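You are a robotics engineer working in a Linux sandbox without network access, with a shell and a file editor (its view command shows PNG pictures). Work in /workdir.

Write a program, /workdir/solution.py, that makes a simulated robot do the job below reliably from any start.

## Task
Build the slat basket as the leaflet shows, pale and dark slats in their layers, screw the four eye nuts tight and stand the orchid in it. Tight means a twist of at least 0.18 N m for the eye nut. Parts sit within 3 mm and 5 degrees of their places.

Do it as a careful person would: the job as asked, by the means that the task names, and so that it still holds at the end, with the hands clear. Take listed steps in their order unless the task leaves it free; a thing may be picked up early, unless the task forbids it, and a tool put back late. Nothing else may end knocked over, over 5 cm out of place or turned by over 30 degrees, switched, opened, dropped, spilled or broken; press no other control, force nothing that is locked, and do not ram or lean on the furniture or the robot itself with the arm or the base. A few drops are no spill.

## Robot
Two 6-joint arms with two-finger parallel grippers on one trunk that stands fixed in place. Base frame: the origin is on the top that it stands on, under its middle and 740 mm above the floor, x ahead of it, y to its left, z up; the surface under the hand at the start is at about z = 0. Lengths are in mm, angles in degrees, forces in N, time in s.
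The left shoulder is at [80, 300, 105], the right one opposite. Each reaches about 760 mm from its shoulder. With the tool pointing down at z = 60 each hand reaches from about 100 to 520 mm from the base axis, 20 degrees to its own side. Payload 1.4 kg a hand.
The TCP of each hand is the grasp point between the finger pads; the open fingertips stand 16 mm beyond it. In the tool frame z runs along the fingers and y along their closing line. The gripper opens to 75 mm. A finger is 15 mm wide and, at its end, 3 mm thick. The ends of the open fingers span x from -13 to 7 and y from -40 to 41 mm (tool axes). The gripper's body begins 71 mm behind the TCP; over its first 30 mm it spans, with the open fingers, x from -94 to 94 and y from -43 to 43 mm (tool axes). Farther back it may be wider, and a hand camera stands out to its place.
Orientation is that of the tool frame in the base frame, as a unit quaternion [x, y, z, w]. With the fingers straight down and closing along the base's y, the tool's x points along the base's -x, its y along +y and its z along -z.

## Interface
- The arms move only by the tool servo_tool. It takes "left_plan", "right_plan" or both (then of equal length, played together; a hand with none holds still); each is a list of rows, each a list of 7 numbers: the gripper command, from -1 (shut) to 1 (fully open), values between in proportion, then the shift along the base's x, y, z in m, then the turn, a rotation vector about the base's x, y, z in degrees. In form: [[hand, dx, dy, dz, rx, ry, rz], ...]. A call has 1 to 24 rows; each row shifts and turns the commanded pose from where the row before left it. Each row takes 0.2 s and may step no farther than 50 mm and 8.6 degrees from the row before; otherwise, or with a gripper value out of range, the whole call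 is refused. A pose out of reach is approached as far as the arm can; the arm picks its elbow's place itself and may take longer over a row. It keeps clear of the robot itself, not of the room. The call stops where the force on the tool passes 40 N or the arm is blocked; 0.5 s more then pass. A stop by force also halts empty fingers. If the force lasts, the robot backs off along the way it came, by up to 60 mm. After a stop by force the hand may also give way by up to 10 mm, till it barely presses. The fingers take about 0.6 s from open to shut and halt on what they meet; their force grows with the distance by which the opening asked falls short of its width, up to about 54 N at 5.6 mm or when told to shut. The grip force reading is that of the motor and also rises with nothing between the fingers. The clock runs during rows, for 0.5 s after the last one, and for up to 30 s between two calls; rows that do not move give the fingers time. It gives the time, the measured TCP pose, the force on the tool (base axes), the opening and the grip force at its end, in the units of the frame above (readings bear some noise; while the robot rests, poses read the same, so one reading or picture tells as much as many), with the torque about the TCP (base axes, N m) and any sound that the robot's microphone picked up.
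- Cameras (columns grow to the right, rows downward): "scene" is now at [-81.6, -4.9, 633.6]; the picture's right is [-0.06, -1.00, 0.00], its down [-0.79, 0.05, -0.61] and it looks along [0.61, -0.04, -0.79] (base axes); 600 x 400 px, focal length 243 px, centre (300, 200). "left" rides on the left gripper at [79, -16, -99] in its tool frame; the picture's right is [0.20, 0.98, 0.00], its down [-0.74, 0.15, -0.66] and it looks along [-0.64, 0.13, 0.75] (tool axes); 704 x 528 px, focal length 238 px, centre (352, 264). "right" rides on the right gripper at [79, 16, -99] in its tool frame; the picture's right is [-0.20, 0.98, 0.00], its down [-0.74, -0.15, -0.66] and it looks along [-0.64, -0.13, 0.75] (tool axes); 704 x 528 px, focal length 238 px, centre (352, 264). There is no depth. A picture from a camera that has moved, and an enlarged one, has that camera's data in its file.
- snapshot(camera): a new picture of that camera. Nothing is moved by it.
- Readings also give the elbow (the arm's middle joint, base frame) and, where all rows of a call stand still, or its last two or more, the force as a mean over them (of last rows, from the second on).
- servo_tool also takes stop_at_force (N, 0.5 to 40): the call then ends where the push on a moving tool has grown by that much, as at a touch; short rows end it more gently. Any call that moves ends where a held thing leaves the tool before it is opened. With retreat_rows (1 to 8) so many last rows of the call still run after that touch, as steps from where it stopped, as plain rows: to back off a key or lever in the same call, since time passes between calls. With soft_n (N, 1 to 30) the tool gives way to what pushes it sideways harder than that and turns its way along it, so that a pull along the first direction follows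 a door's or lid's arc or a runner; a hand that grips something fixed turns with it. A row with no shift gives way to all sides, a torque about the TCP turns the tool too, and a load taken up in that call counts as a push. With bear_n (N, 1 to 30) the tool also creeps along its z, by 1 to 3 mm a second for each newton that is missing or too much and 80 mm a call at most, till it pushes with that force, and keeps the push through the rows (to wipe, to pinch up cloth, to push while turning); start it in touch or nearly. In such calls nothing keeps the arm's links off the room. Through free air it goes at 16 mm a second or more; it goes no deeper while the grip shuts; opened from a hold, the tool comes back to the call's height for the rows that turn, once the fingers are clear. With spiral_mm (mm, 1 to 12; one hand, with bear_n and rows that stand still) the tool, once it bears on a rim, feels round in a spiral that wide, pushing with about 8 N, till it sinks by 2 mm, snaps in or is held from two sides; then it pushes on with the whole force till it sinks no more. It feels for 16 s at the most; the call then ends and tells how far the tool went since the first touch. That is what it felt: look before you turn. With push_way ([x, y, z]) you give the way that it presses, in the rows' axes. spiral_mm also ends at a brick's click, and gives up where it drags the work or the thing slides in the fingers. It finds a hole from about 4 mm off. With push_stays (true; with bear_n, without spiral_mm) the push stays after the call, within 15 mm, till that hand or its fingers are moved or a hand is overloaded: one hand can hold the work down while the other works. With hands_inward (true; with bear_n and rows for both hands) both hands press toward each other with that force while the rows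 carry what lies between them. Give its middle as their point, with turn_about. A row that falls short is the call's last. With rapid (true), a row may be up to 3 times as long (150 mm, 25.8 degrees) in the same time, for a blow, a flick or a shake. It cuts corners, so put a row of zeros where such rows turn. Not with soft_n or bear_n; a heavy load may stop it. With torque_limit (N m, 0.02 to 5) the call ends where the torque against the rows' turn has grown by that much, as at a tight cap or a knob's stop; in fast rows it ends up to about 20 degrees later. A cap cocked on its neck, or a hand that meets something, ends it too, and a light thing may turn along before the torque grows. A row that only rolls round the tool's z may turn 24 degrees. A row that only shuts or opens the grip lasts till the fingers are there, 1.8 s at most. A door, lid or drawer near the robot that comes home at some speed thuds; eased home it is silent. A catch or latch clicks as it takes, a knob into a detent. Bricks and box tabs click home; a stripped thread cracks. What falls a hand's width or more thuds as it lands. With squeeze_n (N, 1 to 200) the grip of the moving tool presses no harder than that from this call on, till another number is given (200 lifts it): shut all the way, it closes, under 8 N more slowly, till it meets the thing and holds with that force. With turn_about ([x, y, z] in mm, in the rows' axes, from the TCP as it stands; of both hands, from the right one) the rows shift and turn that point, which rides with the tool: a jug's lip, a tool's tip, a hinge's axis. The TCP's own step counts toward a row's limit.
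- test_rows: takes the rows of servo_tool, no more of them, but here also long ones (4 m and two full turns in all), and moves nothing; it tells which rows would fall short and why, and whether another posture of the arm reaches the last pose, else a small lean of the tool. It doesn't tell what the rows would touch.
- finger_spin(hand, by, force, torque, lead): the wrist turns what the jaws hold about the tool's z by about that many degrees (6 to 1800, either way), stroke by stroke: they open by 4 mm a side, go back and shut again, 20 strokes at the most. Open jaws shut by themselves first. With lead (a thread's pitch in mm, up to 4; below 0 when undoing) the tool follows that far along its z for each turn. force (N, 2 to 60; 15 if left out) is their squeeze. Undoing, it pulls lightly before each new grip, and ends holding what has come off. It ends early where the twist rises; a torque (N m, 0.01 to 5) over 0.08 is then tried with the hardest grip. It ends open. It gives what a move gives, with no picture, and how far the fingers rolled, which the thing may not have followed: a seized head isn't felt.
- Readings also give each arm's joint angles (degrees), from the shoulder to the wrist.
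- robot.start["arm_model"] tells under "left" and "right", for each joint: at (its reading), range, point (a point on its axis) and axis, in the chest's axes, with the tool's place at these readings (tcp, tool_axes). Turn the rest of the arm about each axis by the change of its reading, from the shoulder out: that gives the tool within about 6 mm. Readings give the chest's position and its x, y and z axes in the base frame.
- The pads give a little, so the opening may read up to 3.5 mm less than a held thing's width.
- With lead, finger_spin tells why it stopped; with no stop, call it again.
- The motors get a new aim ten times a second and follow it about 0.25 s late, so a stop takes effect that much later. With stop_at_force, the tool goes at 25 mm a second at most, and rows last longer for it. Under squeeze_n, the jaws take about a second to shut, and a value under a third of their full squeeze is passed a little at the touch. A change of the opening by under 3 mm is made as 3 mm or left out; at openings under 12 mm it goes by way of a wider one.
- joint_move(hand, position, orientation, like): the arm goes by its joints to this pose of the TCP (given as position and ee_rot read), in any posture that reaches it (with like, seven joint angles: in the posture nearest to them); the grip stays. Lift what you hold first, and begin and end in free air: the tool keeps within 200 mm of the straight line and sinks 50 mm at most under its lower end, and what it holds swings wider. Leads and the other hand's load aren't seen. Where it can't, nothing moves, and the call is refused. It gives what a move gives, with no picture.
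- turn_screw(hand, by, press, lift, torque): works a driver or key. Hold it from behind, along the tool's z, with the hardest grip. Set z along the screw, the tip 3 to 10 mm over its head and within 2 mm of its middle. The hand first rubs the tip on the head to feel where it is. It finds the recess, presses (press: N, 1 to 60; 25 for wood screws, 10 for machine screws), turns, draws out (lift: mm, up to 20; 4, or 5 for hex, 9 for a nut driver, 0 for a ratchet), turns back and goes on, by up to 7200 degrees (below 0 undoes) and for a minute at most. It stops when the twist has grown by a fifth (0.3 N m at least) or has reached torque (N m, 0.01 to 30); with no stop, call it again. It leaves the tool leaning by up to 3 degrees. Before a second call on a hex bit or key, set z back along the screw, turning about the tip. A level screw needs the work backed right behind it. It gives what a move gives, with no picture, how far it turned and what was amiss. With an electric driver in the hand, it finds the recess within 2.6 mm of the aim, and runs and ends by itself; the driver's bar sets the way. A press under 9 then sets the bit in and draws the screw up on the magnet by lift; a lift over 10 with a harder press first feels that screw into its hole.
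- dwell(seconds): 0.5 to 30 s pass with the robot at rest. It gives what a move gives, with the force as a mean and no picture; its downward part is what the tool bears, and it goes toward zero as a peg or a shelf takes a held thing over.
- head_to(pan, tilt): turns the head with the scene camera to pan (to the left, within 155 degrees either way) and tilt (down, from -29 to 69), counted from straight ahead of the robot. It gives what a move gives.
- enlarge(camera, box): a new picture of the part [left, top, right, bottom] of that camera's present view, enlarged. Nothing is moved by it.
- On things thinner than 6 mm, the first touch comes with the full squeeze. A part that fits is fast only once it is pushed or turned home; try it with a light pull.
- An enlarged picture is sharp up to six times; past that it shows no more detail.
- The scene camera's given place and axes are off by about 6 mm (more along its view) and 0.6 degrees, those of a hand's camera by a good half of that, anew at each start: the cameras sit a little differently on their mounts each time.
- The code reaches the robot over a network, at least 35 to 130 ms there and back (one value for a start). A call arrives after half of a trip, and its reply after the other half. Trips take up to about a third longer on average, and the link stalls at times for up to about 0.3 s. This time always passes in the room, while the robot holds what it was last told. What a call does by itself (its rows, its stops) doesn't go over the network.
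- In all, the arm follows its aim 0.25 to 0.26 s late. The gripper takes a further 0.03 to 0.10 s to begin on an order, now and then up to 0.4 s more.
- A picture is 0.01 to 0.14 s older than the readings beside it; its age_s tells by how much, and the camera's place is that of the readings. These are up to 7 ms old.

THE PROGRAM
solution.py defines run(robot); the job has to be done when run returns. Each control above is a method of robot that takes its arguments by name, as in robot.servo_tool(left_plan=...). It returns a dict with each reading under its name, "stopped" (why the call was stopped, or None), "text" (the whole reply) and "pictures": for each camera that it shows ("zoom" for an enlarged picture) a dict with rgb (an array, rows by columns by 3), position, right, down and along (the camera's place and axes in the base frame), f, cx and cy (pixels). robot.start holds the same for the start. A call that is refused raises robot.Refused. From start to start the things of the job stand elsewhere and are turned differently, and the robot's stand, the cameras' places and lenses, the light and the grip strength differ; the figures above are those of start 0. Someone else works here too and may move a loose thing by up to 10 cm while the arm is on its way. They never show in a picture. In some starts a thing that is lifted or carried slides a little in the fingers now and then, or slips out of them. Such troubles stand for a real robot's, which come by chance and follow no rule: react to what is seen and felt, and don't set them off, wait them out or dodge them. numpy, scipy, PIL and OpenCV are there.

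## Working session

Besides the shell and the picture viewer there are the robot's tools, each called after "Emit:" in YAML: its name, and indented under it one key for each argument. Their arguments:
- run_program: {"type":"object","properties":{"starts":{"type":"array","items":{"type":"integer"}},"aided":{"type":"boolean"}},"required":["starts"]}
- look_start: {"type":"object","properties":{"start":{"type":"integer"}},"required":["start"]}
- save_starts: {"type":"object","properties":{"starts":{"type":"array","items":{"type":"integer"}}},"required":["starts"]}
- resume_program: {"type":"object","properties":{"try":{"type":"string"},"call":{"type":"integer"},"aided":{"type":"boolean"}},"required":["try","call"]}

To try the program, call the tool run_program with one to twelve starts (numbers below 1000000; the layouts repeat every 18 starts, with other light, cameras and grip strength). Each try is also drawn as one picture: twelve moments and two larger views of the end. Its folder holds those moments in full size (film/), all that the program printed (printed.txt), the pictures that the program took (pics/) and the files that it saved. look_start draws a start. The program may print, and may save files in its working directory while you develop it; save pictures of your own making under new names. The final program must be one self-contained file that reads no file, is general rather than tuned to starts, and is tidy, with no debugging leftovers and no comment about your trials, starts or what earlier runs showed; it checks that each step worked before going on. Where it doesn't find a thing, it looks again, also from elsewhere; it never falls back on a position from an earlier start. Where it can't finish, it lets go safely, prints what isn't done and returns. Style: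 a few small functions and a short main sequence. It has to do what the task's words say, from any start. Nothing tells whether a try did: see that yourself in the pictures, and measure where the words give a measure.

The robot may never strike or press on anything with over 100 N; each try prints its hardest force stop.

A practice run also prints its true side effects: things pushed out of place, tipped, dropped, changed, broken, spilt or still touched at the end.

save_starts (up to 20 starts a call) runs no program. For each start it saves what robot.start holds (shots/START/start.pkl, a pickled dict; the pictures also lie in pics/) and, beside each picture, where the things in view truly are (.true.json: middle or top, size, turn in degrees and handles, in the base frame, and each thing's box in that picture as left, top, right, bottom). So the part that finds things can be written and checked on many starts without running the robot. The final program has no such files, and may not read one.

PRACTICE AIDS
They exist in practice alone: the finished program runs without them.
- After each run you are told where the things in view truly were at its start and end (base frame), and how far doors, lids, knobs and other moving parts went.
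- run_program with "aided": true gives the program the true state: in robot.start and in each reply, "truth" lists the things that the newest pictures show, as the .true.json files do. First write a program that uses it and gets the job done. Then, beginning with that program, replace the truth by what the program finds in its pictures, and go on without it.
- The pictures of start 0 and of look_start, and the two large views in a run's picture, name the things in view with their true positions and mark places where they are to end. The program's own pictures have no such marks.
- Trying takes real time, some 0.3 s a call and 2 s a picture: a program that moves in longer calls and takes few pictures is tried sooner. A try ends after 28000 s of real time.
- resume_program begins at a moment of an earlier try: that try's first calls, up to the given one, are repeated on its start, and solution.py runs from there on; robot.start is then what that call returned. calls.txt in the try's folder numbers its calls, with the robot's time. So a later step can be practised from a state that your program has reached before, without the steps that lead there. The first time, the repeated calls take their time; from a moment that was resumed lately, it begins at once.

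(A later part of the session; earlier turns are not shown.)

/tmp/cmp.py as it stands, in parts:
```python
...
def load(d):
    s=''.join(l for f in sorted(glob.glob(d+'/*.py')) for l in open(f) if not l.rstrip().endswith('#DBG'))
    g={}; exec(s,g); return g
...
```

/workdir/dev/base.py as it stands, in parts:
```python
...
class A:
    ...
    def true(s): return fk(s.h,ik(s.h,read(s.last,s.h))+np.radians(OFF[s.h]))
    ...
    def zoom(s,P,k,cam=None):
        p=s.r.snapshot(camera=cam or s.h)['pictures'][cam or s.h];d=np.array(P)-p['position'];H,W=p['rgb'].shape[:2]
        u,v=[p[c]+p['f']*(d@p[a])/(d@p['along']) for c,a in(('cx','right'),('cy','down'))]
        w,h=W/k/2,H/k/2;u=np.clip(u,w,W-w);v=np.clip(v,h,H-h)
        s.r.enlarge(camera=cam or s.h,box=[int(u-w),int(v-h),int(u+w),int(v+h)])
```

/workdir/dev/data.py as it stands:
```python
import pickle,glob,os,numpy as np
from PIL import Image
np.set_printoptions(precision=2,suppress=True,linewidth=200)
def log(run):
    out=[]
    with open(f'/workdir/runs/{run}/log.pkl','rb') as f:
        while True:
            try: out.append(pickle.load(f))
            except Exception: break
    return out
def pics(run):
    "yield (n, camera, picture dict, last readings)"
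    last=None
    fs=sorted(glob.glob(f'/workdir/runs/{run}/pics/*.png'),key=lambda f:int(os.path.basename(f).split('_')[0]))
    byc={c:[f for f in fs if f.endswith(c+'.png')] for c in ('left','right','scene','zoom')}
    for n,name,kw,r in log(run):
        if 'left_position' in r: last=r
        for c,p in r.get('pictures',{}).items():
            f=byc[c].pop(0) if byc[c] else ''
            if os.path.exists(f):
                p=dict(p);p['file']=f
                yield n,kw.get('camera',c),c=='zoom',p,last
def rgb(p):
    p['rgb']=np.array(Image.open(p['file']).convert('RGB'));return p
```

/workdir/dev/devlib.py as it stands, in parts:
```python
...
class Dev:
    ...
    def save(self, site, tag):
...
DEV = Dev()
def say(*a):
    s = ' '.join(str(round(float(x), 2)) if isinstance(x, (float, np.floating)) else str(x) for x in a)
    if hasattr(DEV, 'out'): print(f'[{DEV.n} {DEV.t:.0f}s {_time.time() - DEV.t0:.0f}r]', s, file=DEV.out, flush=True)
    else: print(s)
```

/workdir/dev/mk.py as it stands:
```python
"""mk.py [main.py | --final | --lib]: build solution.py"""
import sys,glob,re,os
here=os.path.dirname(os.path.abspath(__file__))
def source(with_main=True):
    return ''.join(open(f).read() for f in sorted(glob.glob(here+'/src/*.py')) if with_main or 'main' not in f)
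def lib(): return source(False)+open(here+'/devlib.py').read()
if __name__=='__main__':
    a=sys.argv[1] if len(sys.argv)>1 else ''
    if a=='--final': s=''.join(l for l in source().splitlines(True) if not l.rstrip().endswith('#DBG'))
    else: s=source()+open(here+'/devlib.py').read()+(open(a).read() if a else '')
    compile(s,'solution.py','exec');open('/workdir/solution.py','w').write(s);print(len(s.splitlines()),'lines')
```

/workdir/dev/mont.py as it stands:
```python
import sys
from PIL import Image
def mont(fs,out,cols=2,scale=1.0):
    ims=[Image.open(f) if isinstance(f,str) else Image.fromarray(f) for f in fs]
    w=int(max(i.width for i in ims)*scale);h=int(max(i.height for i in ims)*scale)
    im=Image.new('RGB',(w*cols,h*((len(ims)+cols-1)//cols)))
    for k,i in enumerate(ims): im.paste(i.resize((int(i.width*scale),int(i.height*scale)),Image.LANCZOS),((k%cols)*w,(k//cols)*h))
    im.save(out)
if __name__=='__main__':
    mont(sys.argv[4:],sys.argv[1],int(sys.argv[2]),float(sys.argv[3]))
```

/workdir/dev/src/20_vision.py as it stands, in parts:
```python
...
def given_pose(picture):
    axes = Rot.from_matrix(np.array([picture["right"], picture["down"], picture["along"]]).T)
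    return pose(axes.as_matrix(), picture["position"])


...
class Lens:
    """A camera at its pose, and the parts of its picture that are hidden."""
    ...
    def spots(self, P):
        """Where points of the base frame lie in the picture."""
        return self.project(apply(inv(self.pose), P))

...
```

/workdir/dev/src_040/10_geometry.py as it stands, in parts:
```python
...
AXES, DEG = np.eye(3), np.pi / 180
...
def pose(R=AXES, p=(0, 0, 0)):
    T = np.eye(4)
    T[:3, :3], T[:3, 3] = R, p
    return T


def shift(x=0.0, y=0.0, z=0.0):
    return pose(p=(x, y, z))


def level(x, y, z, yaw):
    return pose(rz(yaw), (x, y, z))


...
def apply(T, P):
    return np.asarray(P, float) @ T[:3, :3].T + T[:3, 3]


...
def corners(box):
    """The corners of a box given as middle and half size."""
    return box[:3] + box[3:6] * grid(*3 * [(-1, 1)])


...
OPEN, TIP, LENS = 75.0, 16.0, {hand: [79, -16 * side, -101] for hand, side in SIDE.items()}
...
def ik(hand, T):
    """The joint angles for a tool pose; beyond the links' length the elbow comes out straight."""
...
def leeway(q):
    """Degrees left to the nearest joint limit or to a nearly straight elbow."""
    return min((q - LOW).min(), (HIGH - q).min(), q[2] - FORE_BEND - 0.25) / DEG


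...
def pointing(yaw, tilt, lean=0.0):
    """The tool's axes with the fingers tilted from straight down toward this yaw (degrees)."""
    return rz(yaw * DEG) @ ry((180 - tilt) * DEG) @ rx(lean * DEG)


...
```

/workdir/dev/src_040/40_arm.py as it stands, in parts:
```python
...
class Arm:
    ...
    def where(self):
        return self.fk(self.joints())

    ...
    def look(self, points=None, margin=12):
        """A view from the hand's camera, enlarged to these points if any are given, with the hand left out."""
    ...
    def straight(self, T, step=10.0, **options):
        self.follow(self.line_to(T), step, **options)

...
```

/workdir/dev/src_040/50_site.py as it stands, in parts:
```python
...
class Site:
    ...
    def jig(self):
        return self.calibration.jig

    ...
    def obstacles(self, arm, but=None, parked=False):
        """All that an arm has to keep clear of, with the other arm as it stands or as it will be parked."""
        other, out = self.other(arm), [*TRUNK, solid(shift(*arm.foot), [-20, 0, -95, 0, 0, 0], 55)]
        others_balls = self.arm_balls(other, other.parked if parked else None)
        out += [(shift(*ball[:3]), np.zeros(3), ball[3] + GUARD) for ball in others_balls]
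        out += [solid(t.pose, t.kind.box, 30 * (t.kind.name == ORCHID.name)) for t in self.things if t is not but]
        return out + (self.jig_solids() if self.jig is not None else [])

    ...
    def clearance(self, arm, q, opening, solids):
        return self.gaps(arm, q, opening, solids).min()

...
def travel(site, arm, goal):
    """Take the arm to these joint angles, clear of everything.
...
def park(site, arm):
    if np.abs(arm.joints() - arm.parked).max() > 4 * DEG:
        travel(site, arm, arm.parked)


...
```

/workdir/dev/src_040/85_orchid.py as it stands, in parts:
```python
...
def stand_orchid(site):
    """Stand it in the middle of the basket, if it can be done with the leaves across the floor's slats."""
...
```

View /tmp/m.png

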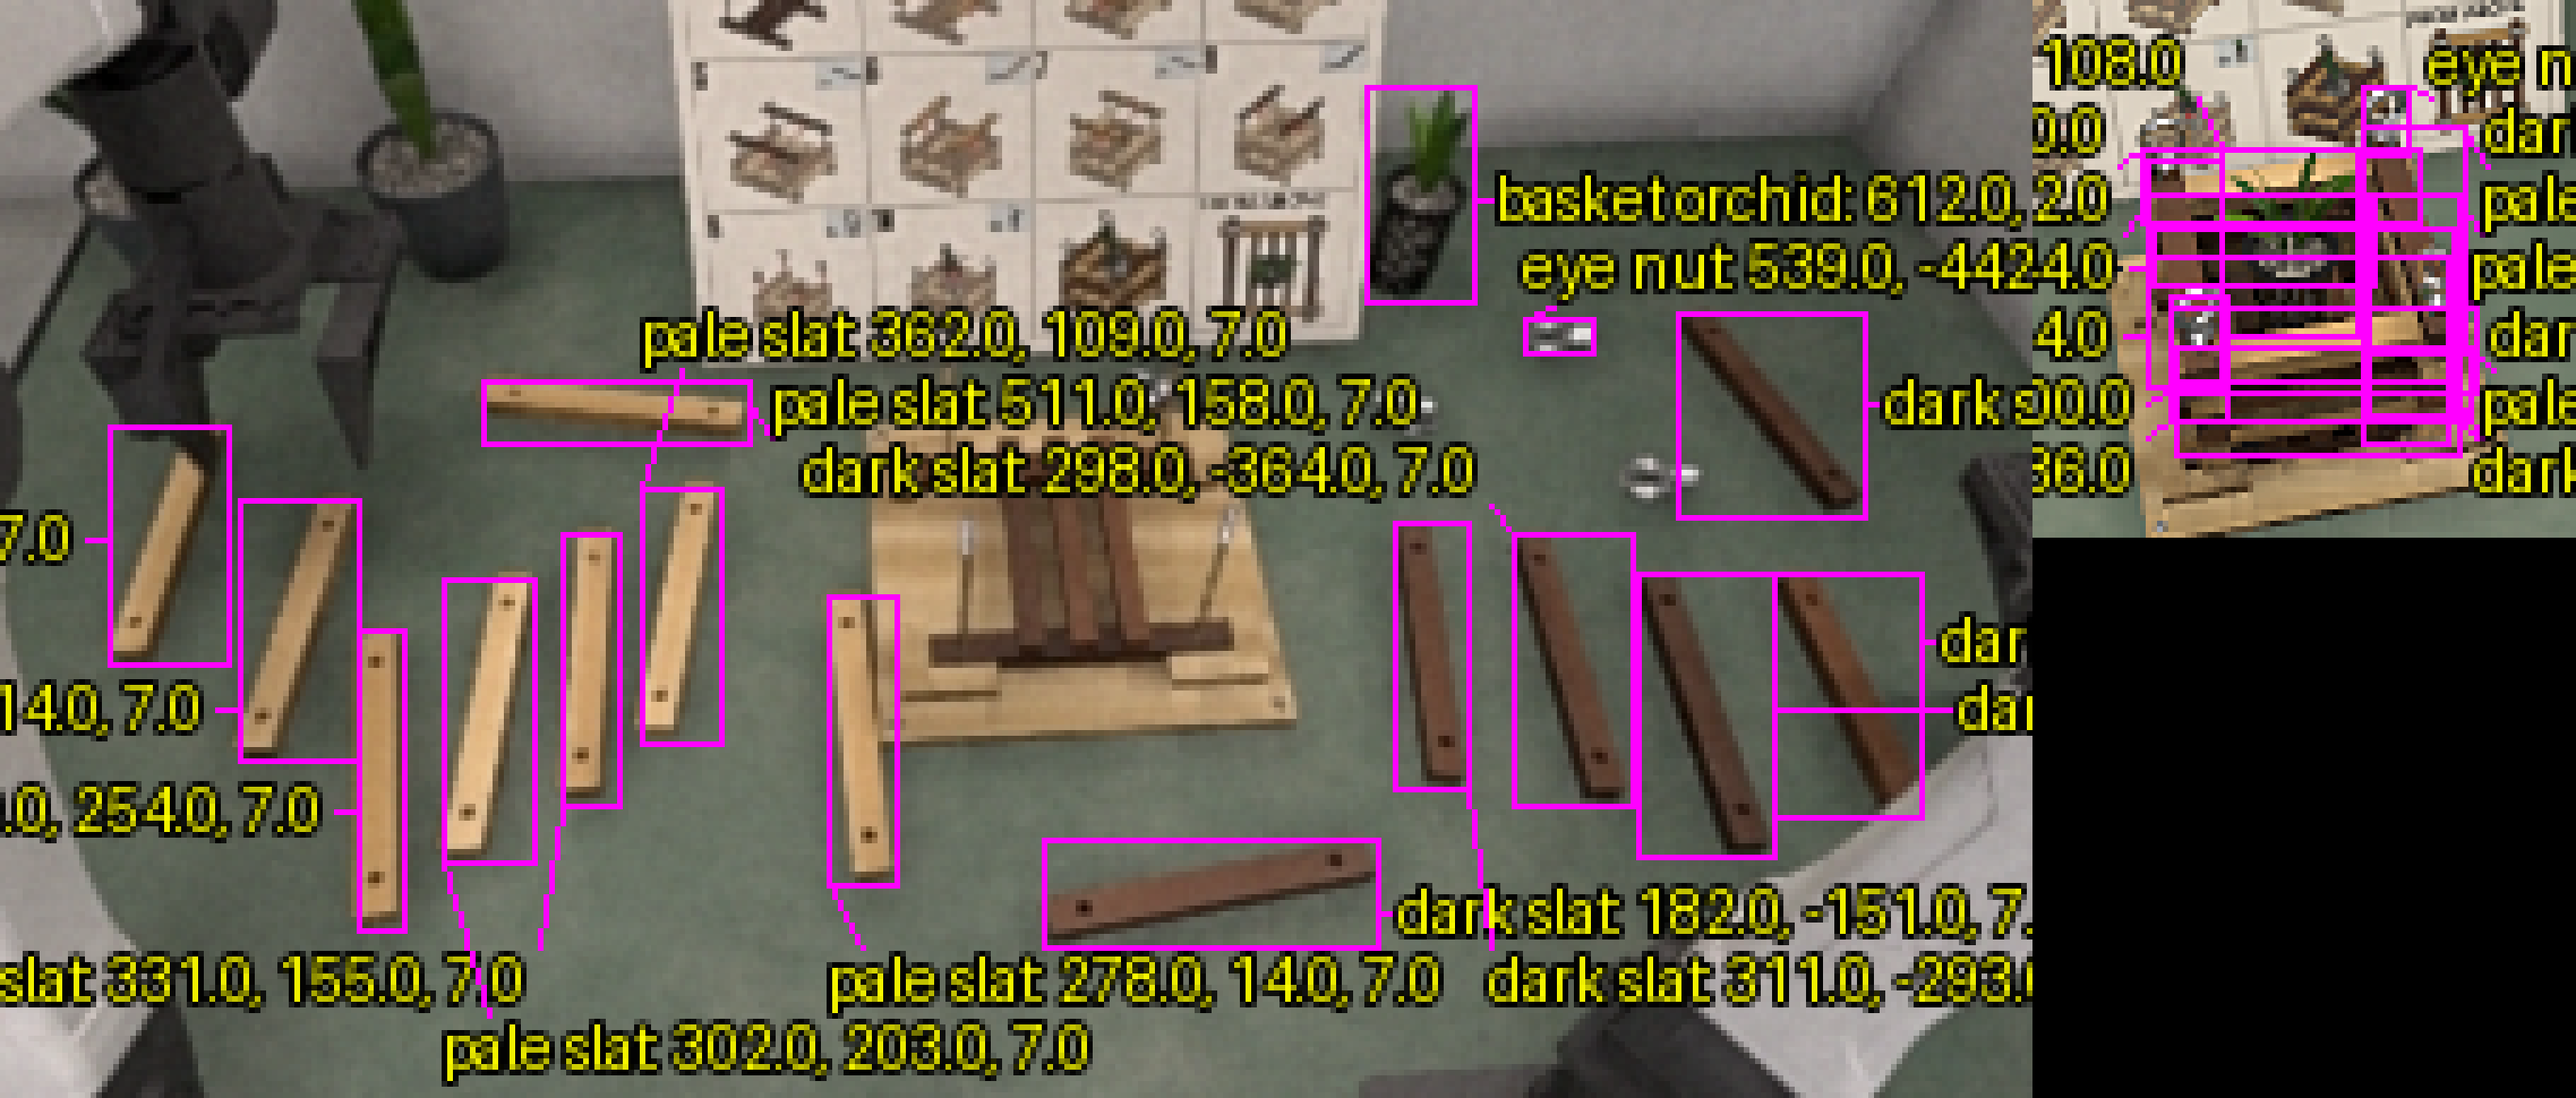

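```bash
cd /workdir/runs; cat > /tmp/v.py <<'EOF'
import sys,glob,os,numpy as np
from PIL import Image,ImageDraw
W=Image.new('RGB',(3*528,3*396))
for k,s in enumerate((1013,1011,1018)):
    d=f'/workdir/runs/040_start{s}'
    fs=sorted(glob.glob(d+'/pics/*.png'),key=lambda f:int(os.path.basename(f).split('_')[0]))[-5:]
    print([os.path.basename(f) for f in fs])
    for j,f in enumerate((fs[0],fs[1],fs[3])):
        t=Image.open(f).convert('RGB'); print(t.size); t=t.resize((528,396)); ImageDraw.Draw(t).text((3,3),f'{s} '+os.path.basename(f),fill=(255,255,0)); W.paste(t,(j*528,k*396))
W.save('/tmp/m.png')
EOF
python3 /tmp/v.py; for d in 039_start*; do echo $d; grep -A12 'move orchid' $d/say.txt | grep -E 'held| confirm' | tail -3 | cut -c1-110; done
```

```text
['1339_zoom.png', '1342_zoom.png', '1343_right.png', '1347_right.png', '1356_right.png']
(704, 528)
(704, 528)
(704, 528)
['1186_zoom.png', '1189_zoom.png', '1190_right.png', '1194_right.png', '1202_right.png']
(704, 528)
(704, 528)
(704, 528)
['1161_zoom.png', '1164_zoom.png', '1165_right.png', '1169_right.png', '1177_right.png']
(704, 528)
(704, 528)
(704, 528)
039_start108
[1098 2230s 2268r]  confirm True 0.97 [-0.42 -0.05 -0.09] -0.09
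[1104 2240s 2276r]  held 1.0 48 [-0.62  0.36  0.13 -0.33 -0.48  0.09]
[1107 2251s 2285r]  held 0.83 48 [ 0.97 -0.31 -1.21 -0.07  0.08  0.02]
039_start110
[1279 2737s 2666r]  confirm True 0.96 [-0.01  1.21  0.01] -0.23
[1286 2749s 2672r]  held 1.0 48 [-0.06  0.32  0.5  -0.38 -0.85  0.04]
[1290 2761s 2681r]  held 0.98 48 [ 0.15 -0.1   0.01 -0.43 -0.55 -0.  ]
039_start112
[1314 2852s 2826r]  confirm True 0.96 [-0.18 -1.6  -0.62] -0.62
[1321 2864s 2831r]  held 1.0 48 [ 1.07 -0.29  0.42 -0.39 -0.91 -0.01]
[1324 2876s 2840r]  held 0.98 48 [ 0.03  0.02  0.04 -0.27 -0.26  0.01]
039_start113
[1210 2623s 2595r]  confirm True 0.99 [-0.25 -1.68 -0.15] -0.35
[1217 2636s 2602r]  held 0.98 48 [-0.17 -0.23  0.24 -0.61 -0.29  0.04]
[1220 2645s 2608r]  held 0.94 47 [ 6.82 -3.06  3.65 -0.2  -2.06 -0.02]
039_start115
[1217 2525s 2492r]  confirm True 0.97 [2.53 0.5  0.04] 0.04
[1224 2536s 2499r]  held 1.0 48 [ 0.22 -0.4   0.79  0.69 -1.33  0.02]
[1227 2545s 2506r]  held 0.98 48 [-0.09 -0.07  0.07  0.1  -0.18  0.06]
039_start116
[1129 2345s 2329r]  confirm True 0.96 [ 2.3  -1.2   0.66] 0.32
[1136 2357s 2336r]  held 1.0 47 [-0.48 -0.37  1.17 -0.73  0.14 -0.08]
[1139 2364s 2343r]  held 0.96 48 [-0.11  0.15  0.35 -0.29 -0.96 -0.03]
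039_start117
[1065 2186s 2184r]  confirm True 0.98 [-0.79  0.61  0.5 ] -0.17
[1072 2197s 2190r]  held 1.0 48 [ 0.27  0.68  0.6   0.14 -1.35  0.03]
[1075 2207s 2198r]  held 0.94 48 [-0.01 -0.04 -0.07 -0.13 -0.17  0.07]
039_start119
[1104 2324s 2298r]  confirm True 0.97 [ 0.01 -1.08 -0.4 ] -0.4
[1110 2335s 2304r]  held 0.9 48 [-0.4  -0.23 -0.15 -0.19 -0.18  0.03]
[1113 2346s 2313r]  held 0.96 48 [ 0.07  0.15  0.21 -0.61 -0.82  0.13]
039_start121
[1160 2442s 2438r]  confirm True 0.92 [0.69 2.29 0.15] -0.17
[1168 2456s 2445r]  held 0.98 48 [-0.87  0.42 -0.39  0.18 -0.37  0.05]
[1172 2470s 2454r]  held 1.0 48 [-0.1  -0.16  0.31 -1.05 -0.56  0.02]
039_start123
[1158 2394s 2474r]  confirm True 0.96 [-2.27  1.01  0.63] 0.63
[1164 2404s 2480r]  held 1.0 47 [ 0.2   0.24  1.38 -0.66 -1.47 -0.  ]
[1167 2414s 2489r]  held 0.96 47 [-0.19  0.15  0.45 -0.32 -0.52 -0.05]
039_start124
[1034 2053s 2182r]  confirm True 0.99 [-1.28  0.59  0.27] -0.45
[1042 2067s 2190r]  held 0.98 48 [-0.19 -0.51  0.41 -0.86 -0.58  0.02]
[1045 2074s 2197r]  held 0.98 48 [ 0.09 -0.21 -0.17 -0.26 -0.22 -0.04]
039_start125
[1280 2727s 2719r]  confirm True 0.98 [ 0.98 -0.64 -0.08] -0.5
[1286 2737s 2725r]  held 1.0 48 [ 0.2  -0.58  0.01 -0.78 -0.75  0.02]
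[1289 2748s 2734r]  held 0.98 48 [ 0.23 -0.11 -0.43 -0.05  0.24 -0.07]
```

View /tmp/m.png

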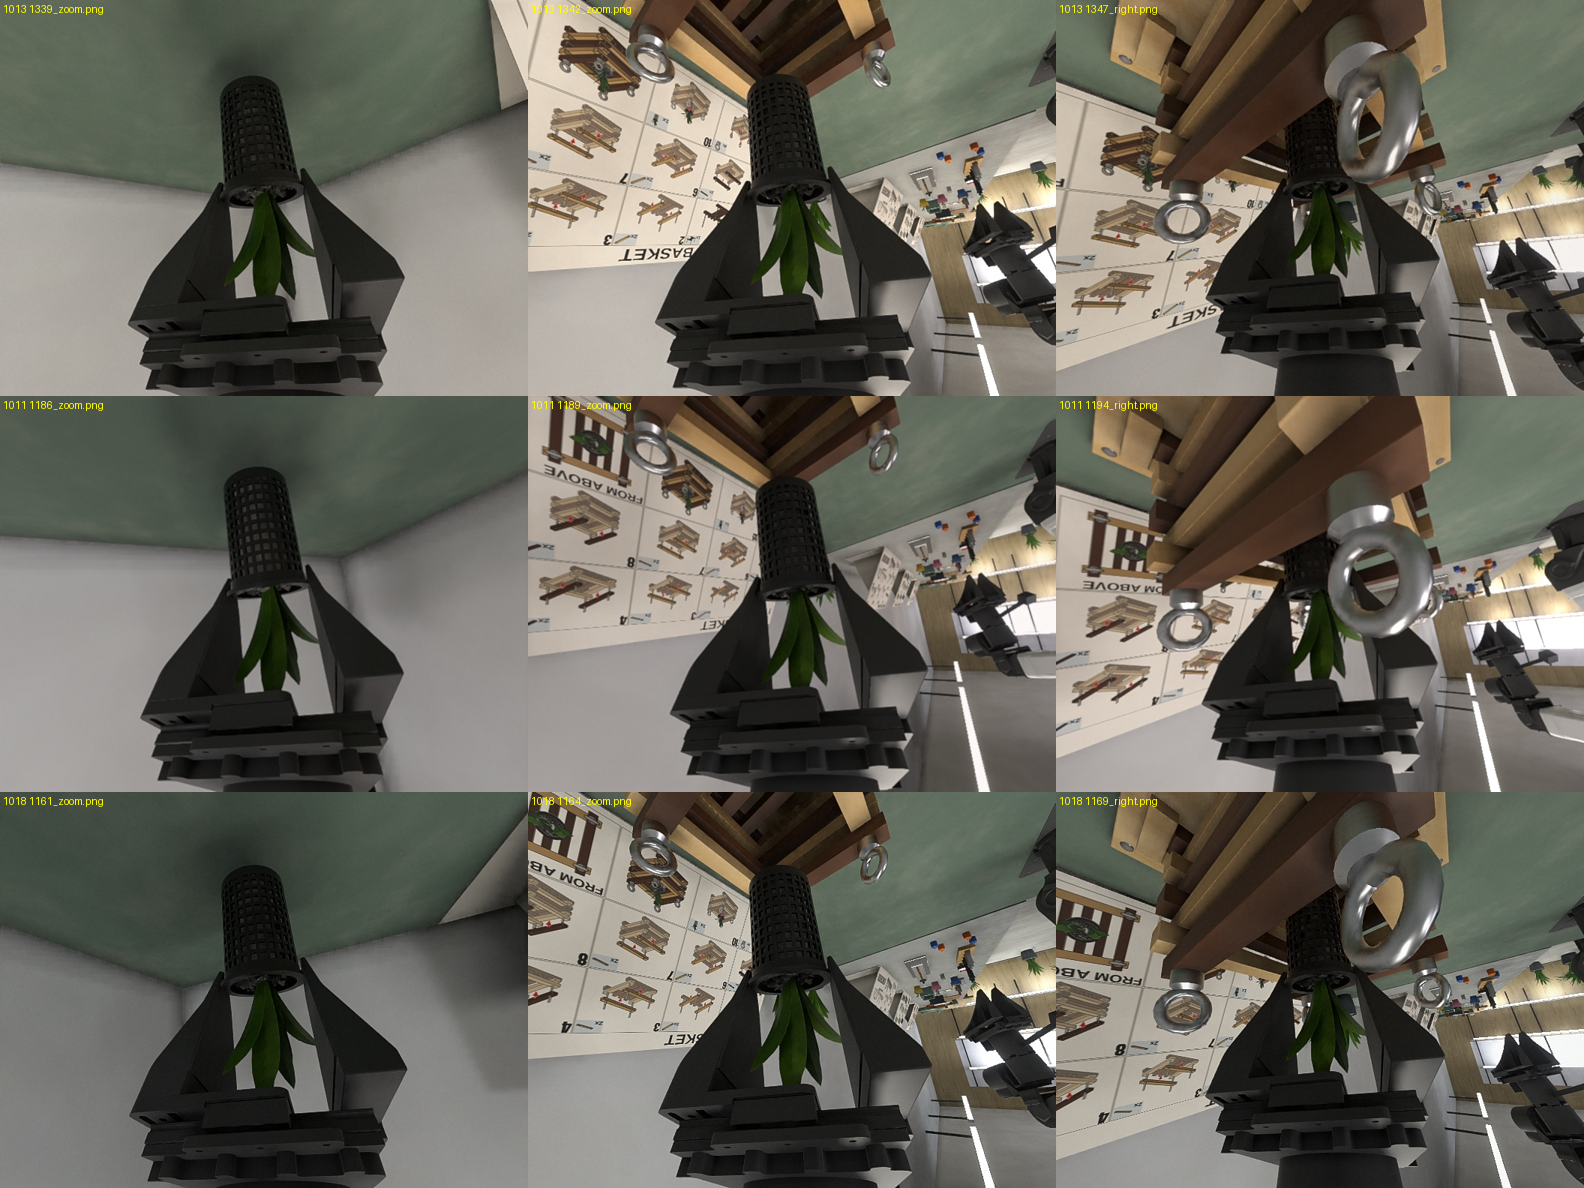

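```bash
cd /workdir/dev; cat go.py; echo ----; cat off.py; echo ----; cat s.sh; ls ../runs/039_start113 | head -40; grep -n 'saved' ../runs/039_start113/say.txt | tail -3; tail -12 ../runs/039_start113/say.txt | cut -c1-170; python3 - <<'EOF'
import json
d=json.load(open('/workdir/shots/0/pics/000_scene.true.json'))
for t in d['things']:
    if 'orchid' in str(t): print(t)
EOF
```

```text
"""go.py STATE CALL < body : dev build that resumes from a saved state"""
import sys,glob,textwrap,mk,os
st=glob.glob(sys.argv[1]);assert len(st)==1,st;st=os.path.abspath(st[0]);n=int(sys.argv[2]) if len(sys.argv)>2 else int(st.split('_')[-1][:-4])
s=mk.source()+open(mk.here+'/devlib.py').read()+f'''
def run(robot):
    robot = DEV.wrap(robot); DEV.n = {n}; site = DEV.load(robot, {st!r}); L, R = site.arms
    try:
{textwrap.indent(sys.stdin.read(),8*' ')}
    except Exception:
        say(traceback.format_exc()); print(traceback.format_exc()[-400:])
'''
compile(s,'solution.py','exec');open('/workdir/solution.py','w').write(s);print('resume at',n)
----
"""offline helpers"""
import sys; sys.path.insert(0,'/workdir/dev')
import mk, glob, json, time
from PIL import Image
exec(mk.lib())
from data import log, pics
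from mont import mont
def R(run): return run if '_' in str(run) else os.path.basename(glob.glob(f'/workdir/runs/{int(run):03d}_*')[0])
def state(run,tag):
    fs=sorted(glob.glob(f'/workdir/runs/{run}/state_{tag}_*.pkl'),key=lambda f:int(f.split('_')[-1][:-4]))
    return DEV.load(None,fs[-1])
def each_view(run,ns=None):
    L=log(run);notes={n:kw for n,name,kw,r in L if name=='note:view'}
    for n,c,z,p,r in pics(run):
        if n in notes and (ns is None or n in ns):
            k=notes[n];p['rgb']=np.array(Image.open(p['file']).convert('RGB'));v=View(p,k['pose'],k['tint']);v.n=n;v.tool=k['tool'];v.hand=k['hand'];v.width=k['width']
            for hull in hand_hulls(k['width']): v.hide(apply(k['tool'],hull),k['margin'])
            yield v
def views(run,ns=None): return {v.n:v for v in each_view(run,ns)}
def survey_views(run):
    K=[kw for n,name,kw,r in log(run) if name in ('note:views','note:survey')];H={n:h for k in K for n,h in zip(k['ns'],k['hidden'])}
    for v in each_view(run,H):
        v.hidden=np.unpackbits(H[v.n]).reshape(v.hidden.shape);yield v
def truth(i):
    T={}
    for f in glob.glob(f'/workdir/shots/{i%18}/pics/*.true.json'):
        for t in json.load(open(f))['things']: T[(t['name'],tuple(t['centre']))]=t
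    return list(T.values())
def overlay(v,items=(),s=1,gamma=.75,hid=True):
    im=cv2.resize((255*(v.rgb/255)**gamma).astype(np.uint8),None,fx=s,fy=s,interpolation=cv2.INTER_CUBIC)
    if hid: cv2.drawContours(im,cv2.findContours(cv2.resize(v.hidden,None,fx=s,fy=s),cv2.RETR_LIST,cv2.CHAIN_APPROX_NONE)[0],-1,(0,200,255),1)
    for T,edges in items:
        X=inv(v.pose)@T;rims=edges(v,X)[0]
        for u,w in v.project(apply(X,rims[:,0])): cv2.circle(im,(int(((u+.5)*s-.5)*8),int(((w+.5)*s-.5)*8)),7,(255,0,255),-1,cv2.LINE_AA,3)
    return im
def mapimg(site,s=2):
    im=np.zeros(MAP_SIZE+(3,),np.uint8);im[site.seen>0]=(130,130,130);im[site.bare>0]=(100,120,100);im[site.bare>.3*site.seen]=(70,110,80);im[site.room[0]<0]=(200,60,60);im[site.room[1]<0]=(230,130,60)
    out=(site.walls-MAP[...,:2]@WALL_WAYS.T).min(-1)<0;im[out]=im[out]//2+np.array([0,0,100],np.uint8)
    im=cv2.resize(im,None,fx=s,fy=s,interpolation=cv2.INTER_NEAREST)
    col={'pale slat':(255,255,0),'dark slat':(255,120,0),'eye nut':(0,255,255),'orchid':(255,0,255)}
    def box(T,b,c): cv2.polylines(im,[cv2.convexHull((((apply(T,corners(b))[:,:2]-MAP_CORNER)/CELL+.5)*s)[:,::-1].astype(np.int32))],True,c,1)
    for t in site.things: box(t.pose,t.kind.box,col[t.kind.name])
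    box(site.jig,JIG_BOXES[0],(255,255,255))
    return np.ascontiguousarray(im[::-1,::-1])
def compare(site,i):
    out=[]
    for t in truth(i):
        c=[x for x in site.things if x.kind.name in t['name']]
        if not c: out.append(('MISS',t['name']));continue
        x=min(c,key=lambda x:np.linalg.norm(apply(x.pose,x.kind.box[:3])[:2]-t['centre'][:2]));out.append(np.linalg.norm(apply(x.pose,x.kind.box[:3])[:2]-t['centre'][:2]).round(1).item())
    return out
def drawnut(v,T,s=1,im=None):
    im=overlay(v,s=s) if im is None else im;ring=circle(1,0,48)[:,[0,2,1]]
    for P in (ring*14,ring*8,circle(9,-15,40),circle(9,-25,40)):
        cv2.polylines(im,[((v.spots(apply(T,P))+.5)*s*8-4).astype(np.int32)],True,(255,0,255),1,cv2.LINE_AA,3)
    return im
def state_before(run,n):
    fs=[f for f in glob.glob(f'/workdir/runs/{run}/state_*.pkl') if int(f.split('_')[-1][:-4])<=n]
    return DEV.load(None,max(fs,key=lambda f:int(f.split('_')[-1][:-4])))
def label(im,t): cv2.putText(im,str(t),(5,22),0,.7,(255,255,0),2); return im
import re
def said(run):
    for l in open(f'/workdir/runs/{run}/say.txt'):
        m=re.match(r'\[(\d+) \S+ \S+\] (.*)',l)
        if m: yield int(m[1]),m[2]
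def nums(s): return [float(x) for x in re.findall(r'-?\d+\.?\d*(?:e-?\d+)?',s)]
def vec(s): return [np.array(nums(x)) for x in re.findall(r'\[([^\[\]]*)\]',s)]
def carries(run):
    "per held slat: kind, nominal seat, measured seat, call of measure, [(call of sight, jig twist, basket twist)], probes, target"
    out=[];cur=None
    for n,l in said(run):
        if l.startswith('move'):
            mv=l;cur=None
        if l.startswith(' held') and 'slat' in mv and mv.endswith('True'):
            xz=vec(mv)[2]
            tilt=nums(mv.split(']')[-1])[0]
            g=min(GRIPS[SLATS[PALE]],key=lambda g:np.abs(g.tool[[0,2],3]-xz).sum()+.01*g.cost)
            cur=dict(kind=SLATS[PALE if 'pale' in mv else DARK],nominal=inv(g.tool),n=n,sights=[],probes=[],target=vec(mv)[1],hand=mv.split()[3],share=nums(l)[0])
            cur['seat']=cur['nominal']@(nudge(vec(l)[0]*[1,1,1,DEG,DEG,DEG]) if cur['share']>.4 else np.eye(4));out.append(cur)
        if cur and l.startswith(' sight'): cur['sights'].append((n,*[v*[1,1,1,DEG,DEG,DEG] for v in vec(l)]))
        if cur and l.startswith(' probe'): cur['probes'].append((n,vec(l)[0],nums(l.split(']')[1])[0]))
        if l.startswith((' down','TROUBLE')): cur=None
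    return out
def show(m): return m and f"{DEV.name(m.source.kind)} {m.arm.hand} cost {m.cost:.1f} ({m.take.cost:.1f},{m.give.cost:.1f}) {m.source.pose[:2,3].round()} -> {DEV.name(m.target.kind)} {m.target.pose[:3,3].round()} w {m.grip.width} tilt {np.arccos(-m.take.end[2,2])/DEG:.0f}/{np.arccos(-m.give.end[2,2])/DEG:.0f}"
def dry(site,kind,targets,n=5):
    for _ in range(n):
        t=time.time()
        try: m=plan(site,kind,targets)
        except Mishap as e: print('  MISHAP',e,round(time.time()-t)); return False
        print('  ',round(time.time()-t),'s',show(m),flush=True)
        if m.target in targets: return True
        site.things.remove(m.source.thing); site.things.append(Thing(m.target.kind,m.target.pose))
def orchid_targets(site): return [Spot(ORCHID, site.jig @ level(0, 0, FLOOR_TOP, yaw * DEG), rise=145, slant=0, cost=7 * (yaw != 90)) for yaw in (90, 60, 120, 30, 150, 0)]
def replay(run,site,arm,a,b):
    "commanded tool poses (true joints) of each row in the calls a..b, starting from the reading before"
    last=None
    for n,name,kw,r in log(run):
        if name=='servo_tool' and a<=n<=b and arm.hand+'_plan' in kw:
            arm.reply=last; T=arm.read()
            for k,row in enumerate(kw[arm.hand+'_plan']):
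                T=pose(Rot.from_rotvec(np.array(row[4:])*DEG).as_matrix()@T[:3,:3],T[:3,3]+1000*np.array(row[1:4]))
                yield n,k,arm.true_joints(ik(arm.hand,T))
        if 'left_position' in r: last=r
def truths(run):
    for n,name,kw,r in log(run):
        if r.get('truth'): yield n,r['truth']
def track(run,word,tol=6):
    last=None
    for n,tr in truths(run):
        for t in (tr['things'] if isinstance(tr,dict) else tr):
            if word in t['name']:
                if last is None or np.linalg.norm(np.subtract(t['centre'],last))>tol: print(n,np.round(t['centre']),t.get('turn'),end=' | '); last=t['centre']
    print()
----
#!/bin/bash
# s.sh RUN [pattern to drop]
cut -c1-${W:-200} /workdir/runs/$(printf %03d $((10#$1)))_start${S:-*}/say.txt | grep -Ev "${2:-arrive|settle| sight|stroke.*False}"
calls.txt
film
film.png
log.pkl
pics
printed.txt
say.txt
solution.py
state_-1_8.pkl
state_0_139.pkl
state_10_416.pkl
state_11_442.pkl
state_12_466.pkl
state_13_512.pkl
state_14_549.pkl
state_15_694.pkl
state_16_853.pkl
state_17_1056.pkl
state_18_1206.pkl
state_19_1231.pkl
state_1_161.pkl
state_2_194.pkl
state_3_225.pkl
state_4_250.pkl
state_5_273.pkl
state_6_303.pkl
state_7_326.pkl
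state_8_348.pkl
state_9_392.pkl
tips_left.jpg
tips_right.jpg
611:[1056 2270s 2259r] saved 17 1056
683:[1206 2613s 2590r] saved 18 1206
703:[1231 2665s 2622r] saved 19 1231
[1217 2636s 2602r]  held 0.98 48 [-0.17 -0.23  0.24 -0.61 -0.29  0.04]
[1220 2645s 2608r]  held 0.94 47 [ 6.82 -3.06  3.65 -0.2  -2.06 -0.02]
[1221 2645s 2610r]  sight 0.79 261 [-0.05  1.48 -2.06  0.19  0.08 -0.65] 0.77 249 [ 0.08  0.08 -0.05  0.03  0.   -0.22]
[1222 2648s 2611r]   arrive 2.15 [-1.54 -0.57 -3.98]
[1223 2650s 2612r]   arrive 0.4 [-0.07 -0.26 -0.84]
[1225 2654s 2616r]  sight 0.55 277 [-0.71 -1.05 -0.36  0.01  0.13 -0.91] 0.54 230 [ 0.08  0.02 -0.02  0.01 -0.01 -0.04]
[1226 2656s 2617r]   arrive 2.01 [-1.71 -1.04 -0.35]
[1227 2658s 2618r]   arrive 0.62 [-0.44 -0.39 -0.56]
[1228 2660s 2619r]  orchid [[ 0.54 -0.26 36.8 ]] [-0.4  0.4 -1. ]
[1231 2665s 2622r]  stands 0.78
[1231 2665s 2622r] DONE stand the orchid in the basket
[1231 2665s 2622r] saved 19 1231
{'name': 'basket orchid', 'centre': [612.0, -359.0, 72.0], 'size': [79.0, 52.0, 144.0], 'yaw': -1.0, 'tilt': 0, 'foot_top_z': [0.0, 144.0], 'box': [374, 124, 393, 162]}
```

```bash
cd /workdir/dev; python3 go.py '../runs/039_start113/state_18_*.pkl' <<'EOF'
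stand_orchid(site)
DEV.save(site, "placed")
arm = site.move.arm
hull = apply(site.jig, corners(np.array([0, 0, 90, 85, 85, 60.])))
say("views")
back = arm.where()
arm.straight(shift(z=110) @ back, 8.0); arm.look(hull)
for yaw, tilt, r, z in ((30, 10, 40, 230), (0, 10, 40, 230), (-20, 10, 40, 230), (30, 0, 30, 230), (30, -10, 10, 230)):
    T = shift(*site.jig[:3, 3]) @ level(0, 0, 0, yaw * DEG) @ pose(pointing(0, tilt), (-r, 0, z))
    q = arm.ik(T); say(yaw, tilt, arm.leeway(q), site.clearance(arm, q, OPEN, site.obstacles(arm)))
    if arm.leeway(q) > 2 and site.clearance(arm, q, OPEN, site.obstacles(arm)) > 15:
        travel(site, arm, q); arm.look(hull)
park(site, arm)
p = robot.snapshot(camera="scene")["pictures"]["scene"]
uv = Lens(p, given_pose(p)).spots(apply(site.jig, [0, 0, 70]))
robot.enlarge(camera="scene", box=[int(uv[0] - 66), int(uv[1] - 44), int(uv[0] + 66), int(uv[1] + 44)])
EOF
```

```text
resume at 1206
```

Emit:
resume_program:
  try: "039_start113"
  call: 1206
  aided: true

```text
start 113: the program ran to its end; ended at 2675 s after 30 calls; force stops 0; side effects: none; picture: runs/041_start113/film.png
truly, at the start (base frame, mm): pale slat middle [171.0, -27.0, 7.0], turned -164.0 degrees; pale slat middle [225.0, 110.0, 7.0], turned 6.0 degrees; pale slat middle [300.0, 164.0, 7.0], turned 1.0 degrees; pale slat middle [323.0, 205.0, 7.0], turned -1.0 degrees; dark slat middle [198.0, -226.0, 7.0], turned 0.0 degrees; dark slat middle [207.0, -304.0, 7.0], turned 13.0 degrees; dark slat middle [328.0, -363.0, 7.0], turned -4.0 degrees; dark slat middle [278.0, -539.0, 7.0], turned -154.0 degrees; pale slat middle [155.0, 230.0, 7.0], turned 102.0 degrees; pale slat middle [420.0, 355.0, 7.0], turned 56.0 degrees; pale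 slat middle [435.0, 85.0, 7.0], turned 85.0 degrees; pale slat middle [499.0, 170.0, 7.0], turned 96.0 degrees; dark slat middle [234.0, -428.0, 7.0], turned 16.0 degrees; dark slat middle [477.0, -405.0, 7.0], turned 2.0 degrees; basket orchid middle [473.0, -479.0, 72.0], turned -14.0 degrees; eye nut middle [360.0, -416.0, 7.0], turned -9.0 degrees
truly, at the end (base frame, mm): pale slat middle [316.0, -105.0, 44.0], turned -91.0 degrees; pale slat middle [377.0, -168.0, 30.0], turned -1.0 degrees; pale slat middle [440.0, -107.0, 44.0], turned 88.0 degrees; pale slat middle [377.0, -168.0, 86.0], turned 179.0 degrees; dark slat middle [316.0, -105.0, 72.0], turned 89.0 degrees; dark slat middle [376.0, -168.0, 114.0], turned -1.0 degrees; dark slat middle [380.0, -44.0, 58.0], turned -1.0 degrees; dark slat middle [439.0, -107.0, 72.0], turned -91.0 degrees; pale slat middle [440.0, -107.0, 100.0], turned 89.0 degrees; pale slat middle [316.0, -104.0, 100.0], turned -91.0 degrees; pale slat middle [380.0, -43.0, 30.0], turned -1.0 degrees; pale slat middle [380.0, -43.0, 86.0], turned 179.0 degrees; dark slat middle [376.0, -168.0, 58.0], turned -1.0 degrees; dark slat middle [378.0, -44.0, 114.0], turned -1.0 degrees; basket orchid middle [378.0, -103.0, 108.0], turned 90.0 degrees; eye nut middle [317.0, -42.0, 140.0], turned -149.0 degrees
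```

```bash
cd /workdir/runs/041_start113; cut -c1-150 say.txt | tail -22; ls pics | grep png; cat > /tmp/v.py <<'EOF'
import sys,glob,os,numpy as np
from PIL import Image,ImageDraw
fs=sorted(glob.glob('pics/*zoom.png'),key=lambda f:int(os.path.basename(f).split('_')[0]))[2:]
W=Image.new('RGB',(3*600,2*450))
for j,f in enumerate(fs[-6:]):
    t=Image.open(f).convert('RGB'); print(t.size); t=t.resize((600,600*t.height//t.width)); ImageDraw.Draw(t).text((3,3),os.path.basename(f),fill=(255,255,0)); W.paste(t,(j%3*600,j//3*450))
W.save('/tmp/m.png')
EOF
python3 /tmp/v.py
```

```text
[1212 2628s 9r]   arrive 1.0 [0.34 0.36 2.5 ]
[1213 2630s 10r]   settle [0.2  0.08 1.18] [0.  0.6 0.3]
[1213 2630s 10r]   settle [0.2  0.08 1.18] [0.  0.6 0.3]
[1214 2632s 11r]  pick right [0.2  0.08 1.18] 50.4
[1216 2635s 15r]  held 0.98 48 [ 0.17 -0.09  0.12 -0.54 -0.65  0.05]
[1219 2644s 23r]  held 0.98 47 [ 5.2  -3.53  2.96 -0.96 -1.6   0.03]
[1220 2644s 24r]  sight 0.76 255 [-0.16  1.75 -2.3   0.22  0.06 -0.64] 0.73 230 [ 0.08  0.08 -0.02  0.03 -0.   -0.15]
[1221 2647s 26r]   arrive 2.2 [-1.27 -0.77 -4.64]
[1222 2649s 28r]   arrive 0.93 [-0.34 -0.67 -1.54]
[1224 2653s 32r]  sight 0.5 286 [-0.52 -1.08 -0.24  0.11  0.1  -1.09] 0.51 229 [ 0.06  0.03 -0.04  0.01 -0.01 -0.04]
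[1225 2656s 34r]   arrive 1.74 [-1.42 -0.44  2.58]
[1226 2657s 36r]   arrive 0.98 [-0.52  0.57  1.7 ]
[1227 2659s 37r]   arrive 0.62 [-0.01  0.52  0.98]
[1228 2661s 38r]  orchid [[ 0.19  0.2  34.9 ]] [0.7 0.9 0. ]
[1231 2666s 41r]  stands 0.79
[1231 2666s 41r] saved placed 1231
[1231 2666s 41r] views
[1233 2670s 43r] 30 10 -9.55 33.64
[1233 2670s 43r] 0 10 -12.03 33.3
[1233 2670s 43r] -20 10 -16.24 32.36
[1233 2670s 43r] 30 0 -34.79 30.38
[1233 2670s 43r] 30 -10 -39.52 12.32
1284_right.png
1290_zoom.png
1293_zoom.png
1294_right.png
1298_right.png
1305_right.png
1308_zoom.png
1310_scene.png
1311_zoom.png
(704, 528)
(600, 400)
```

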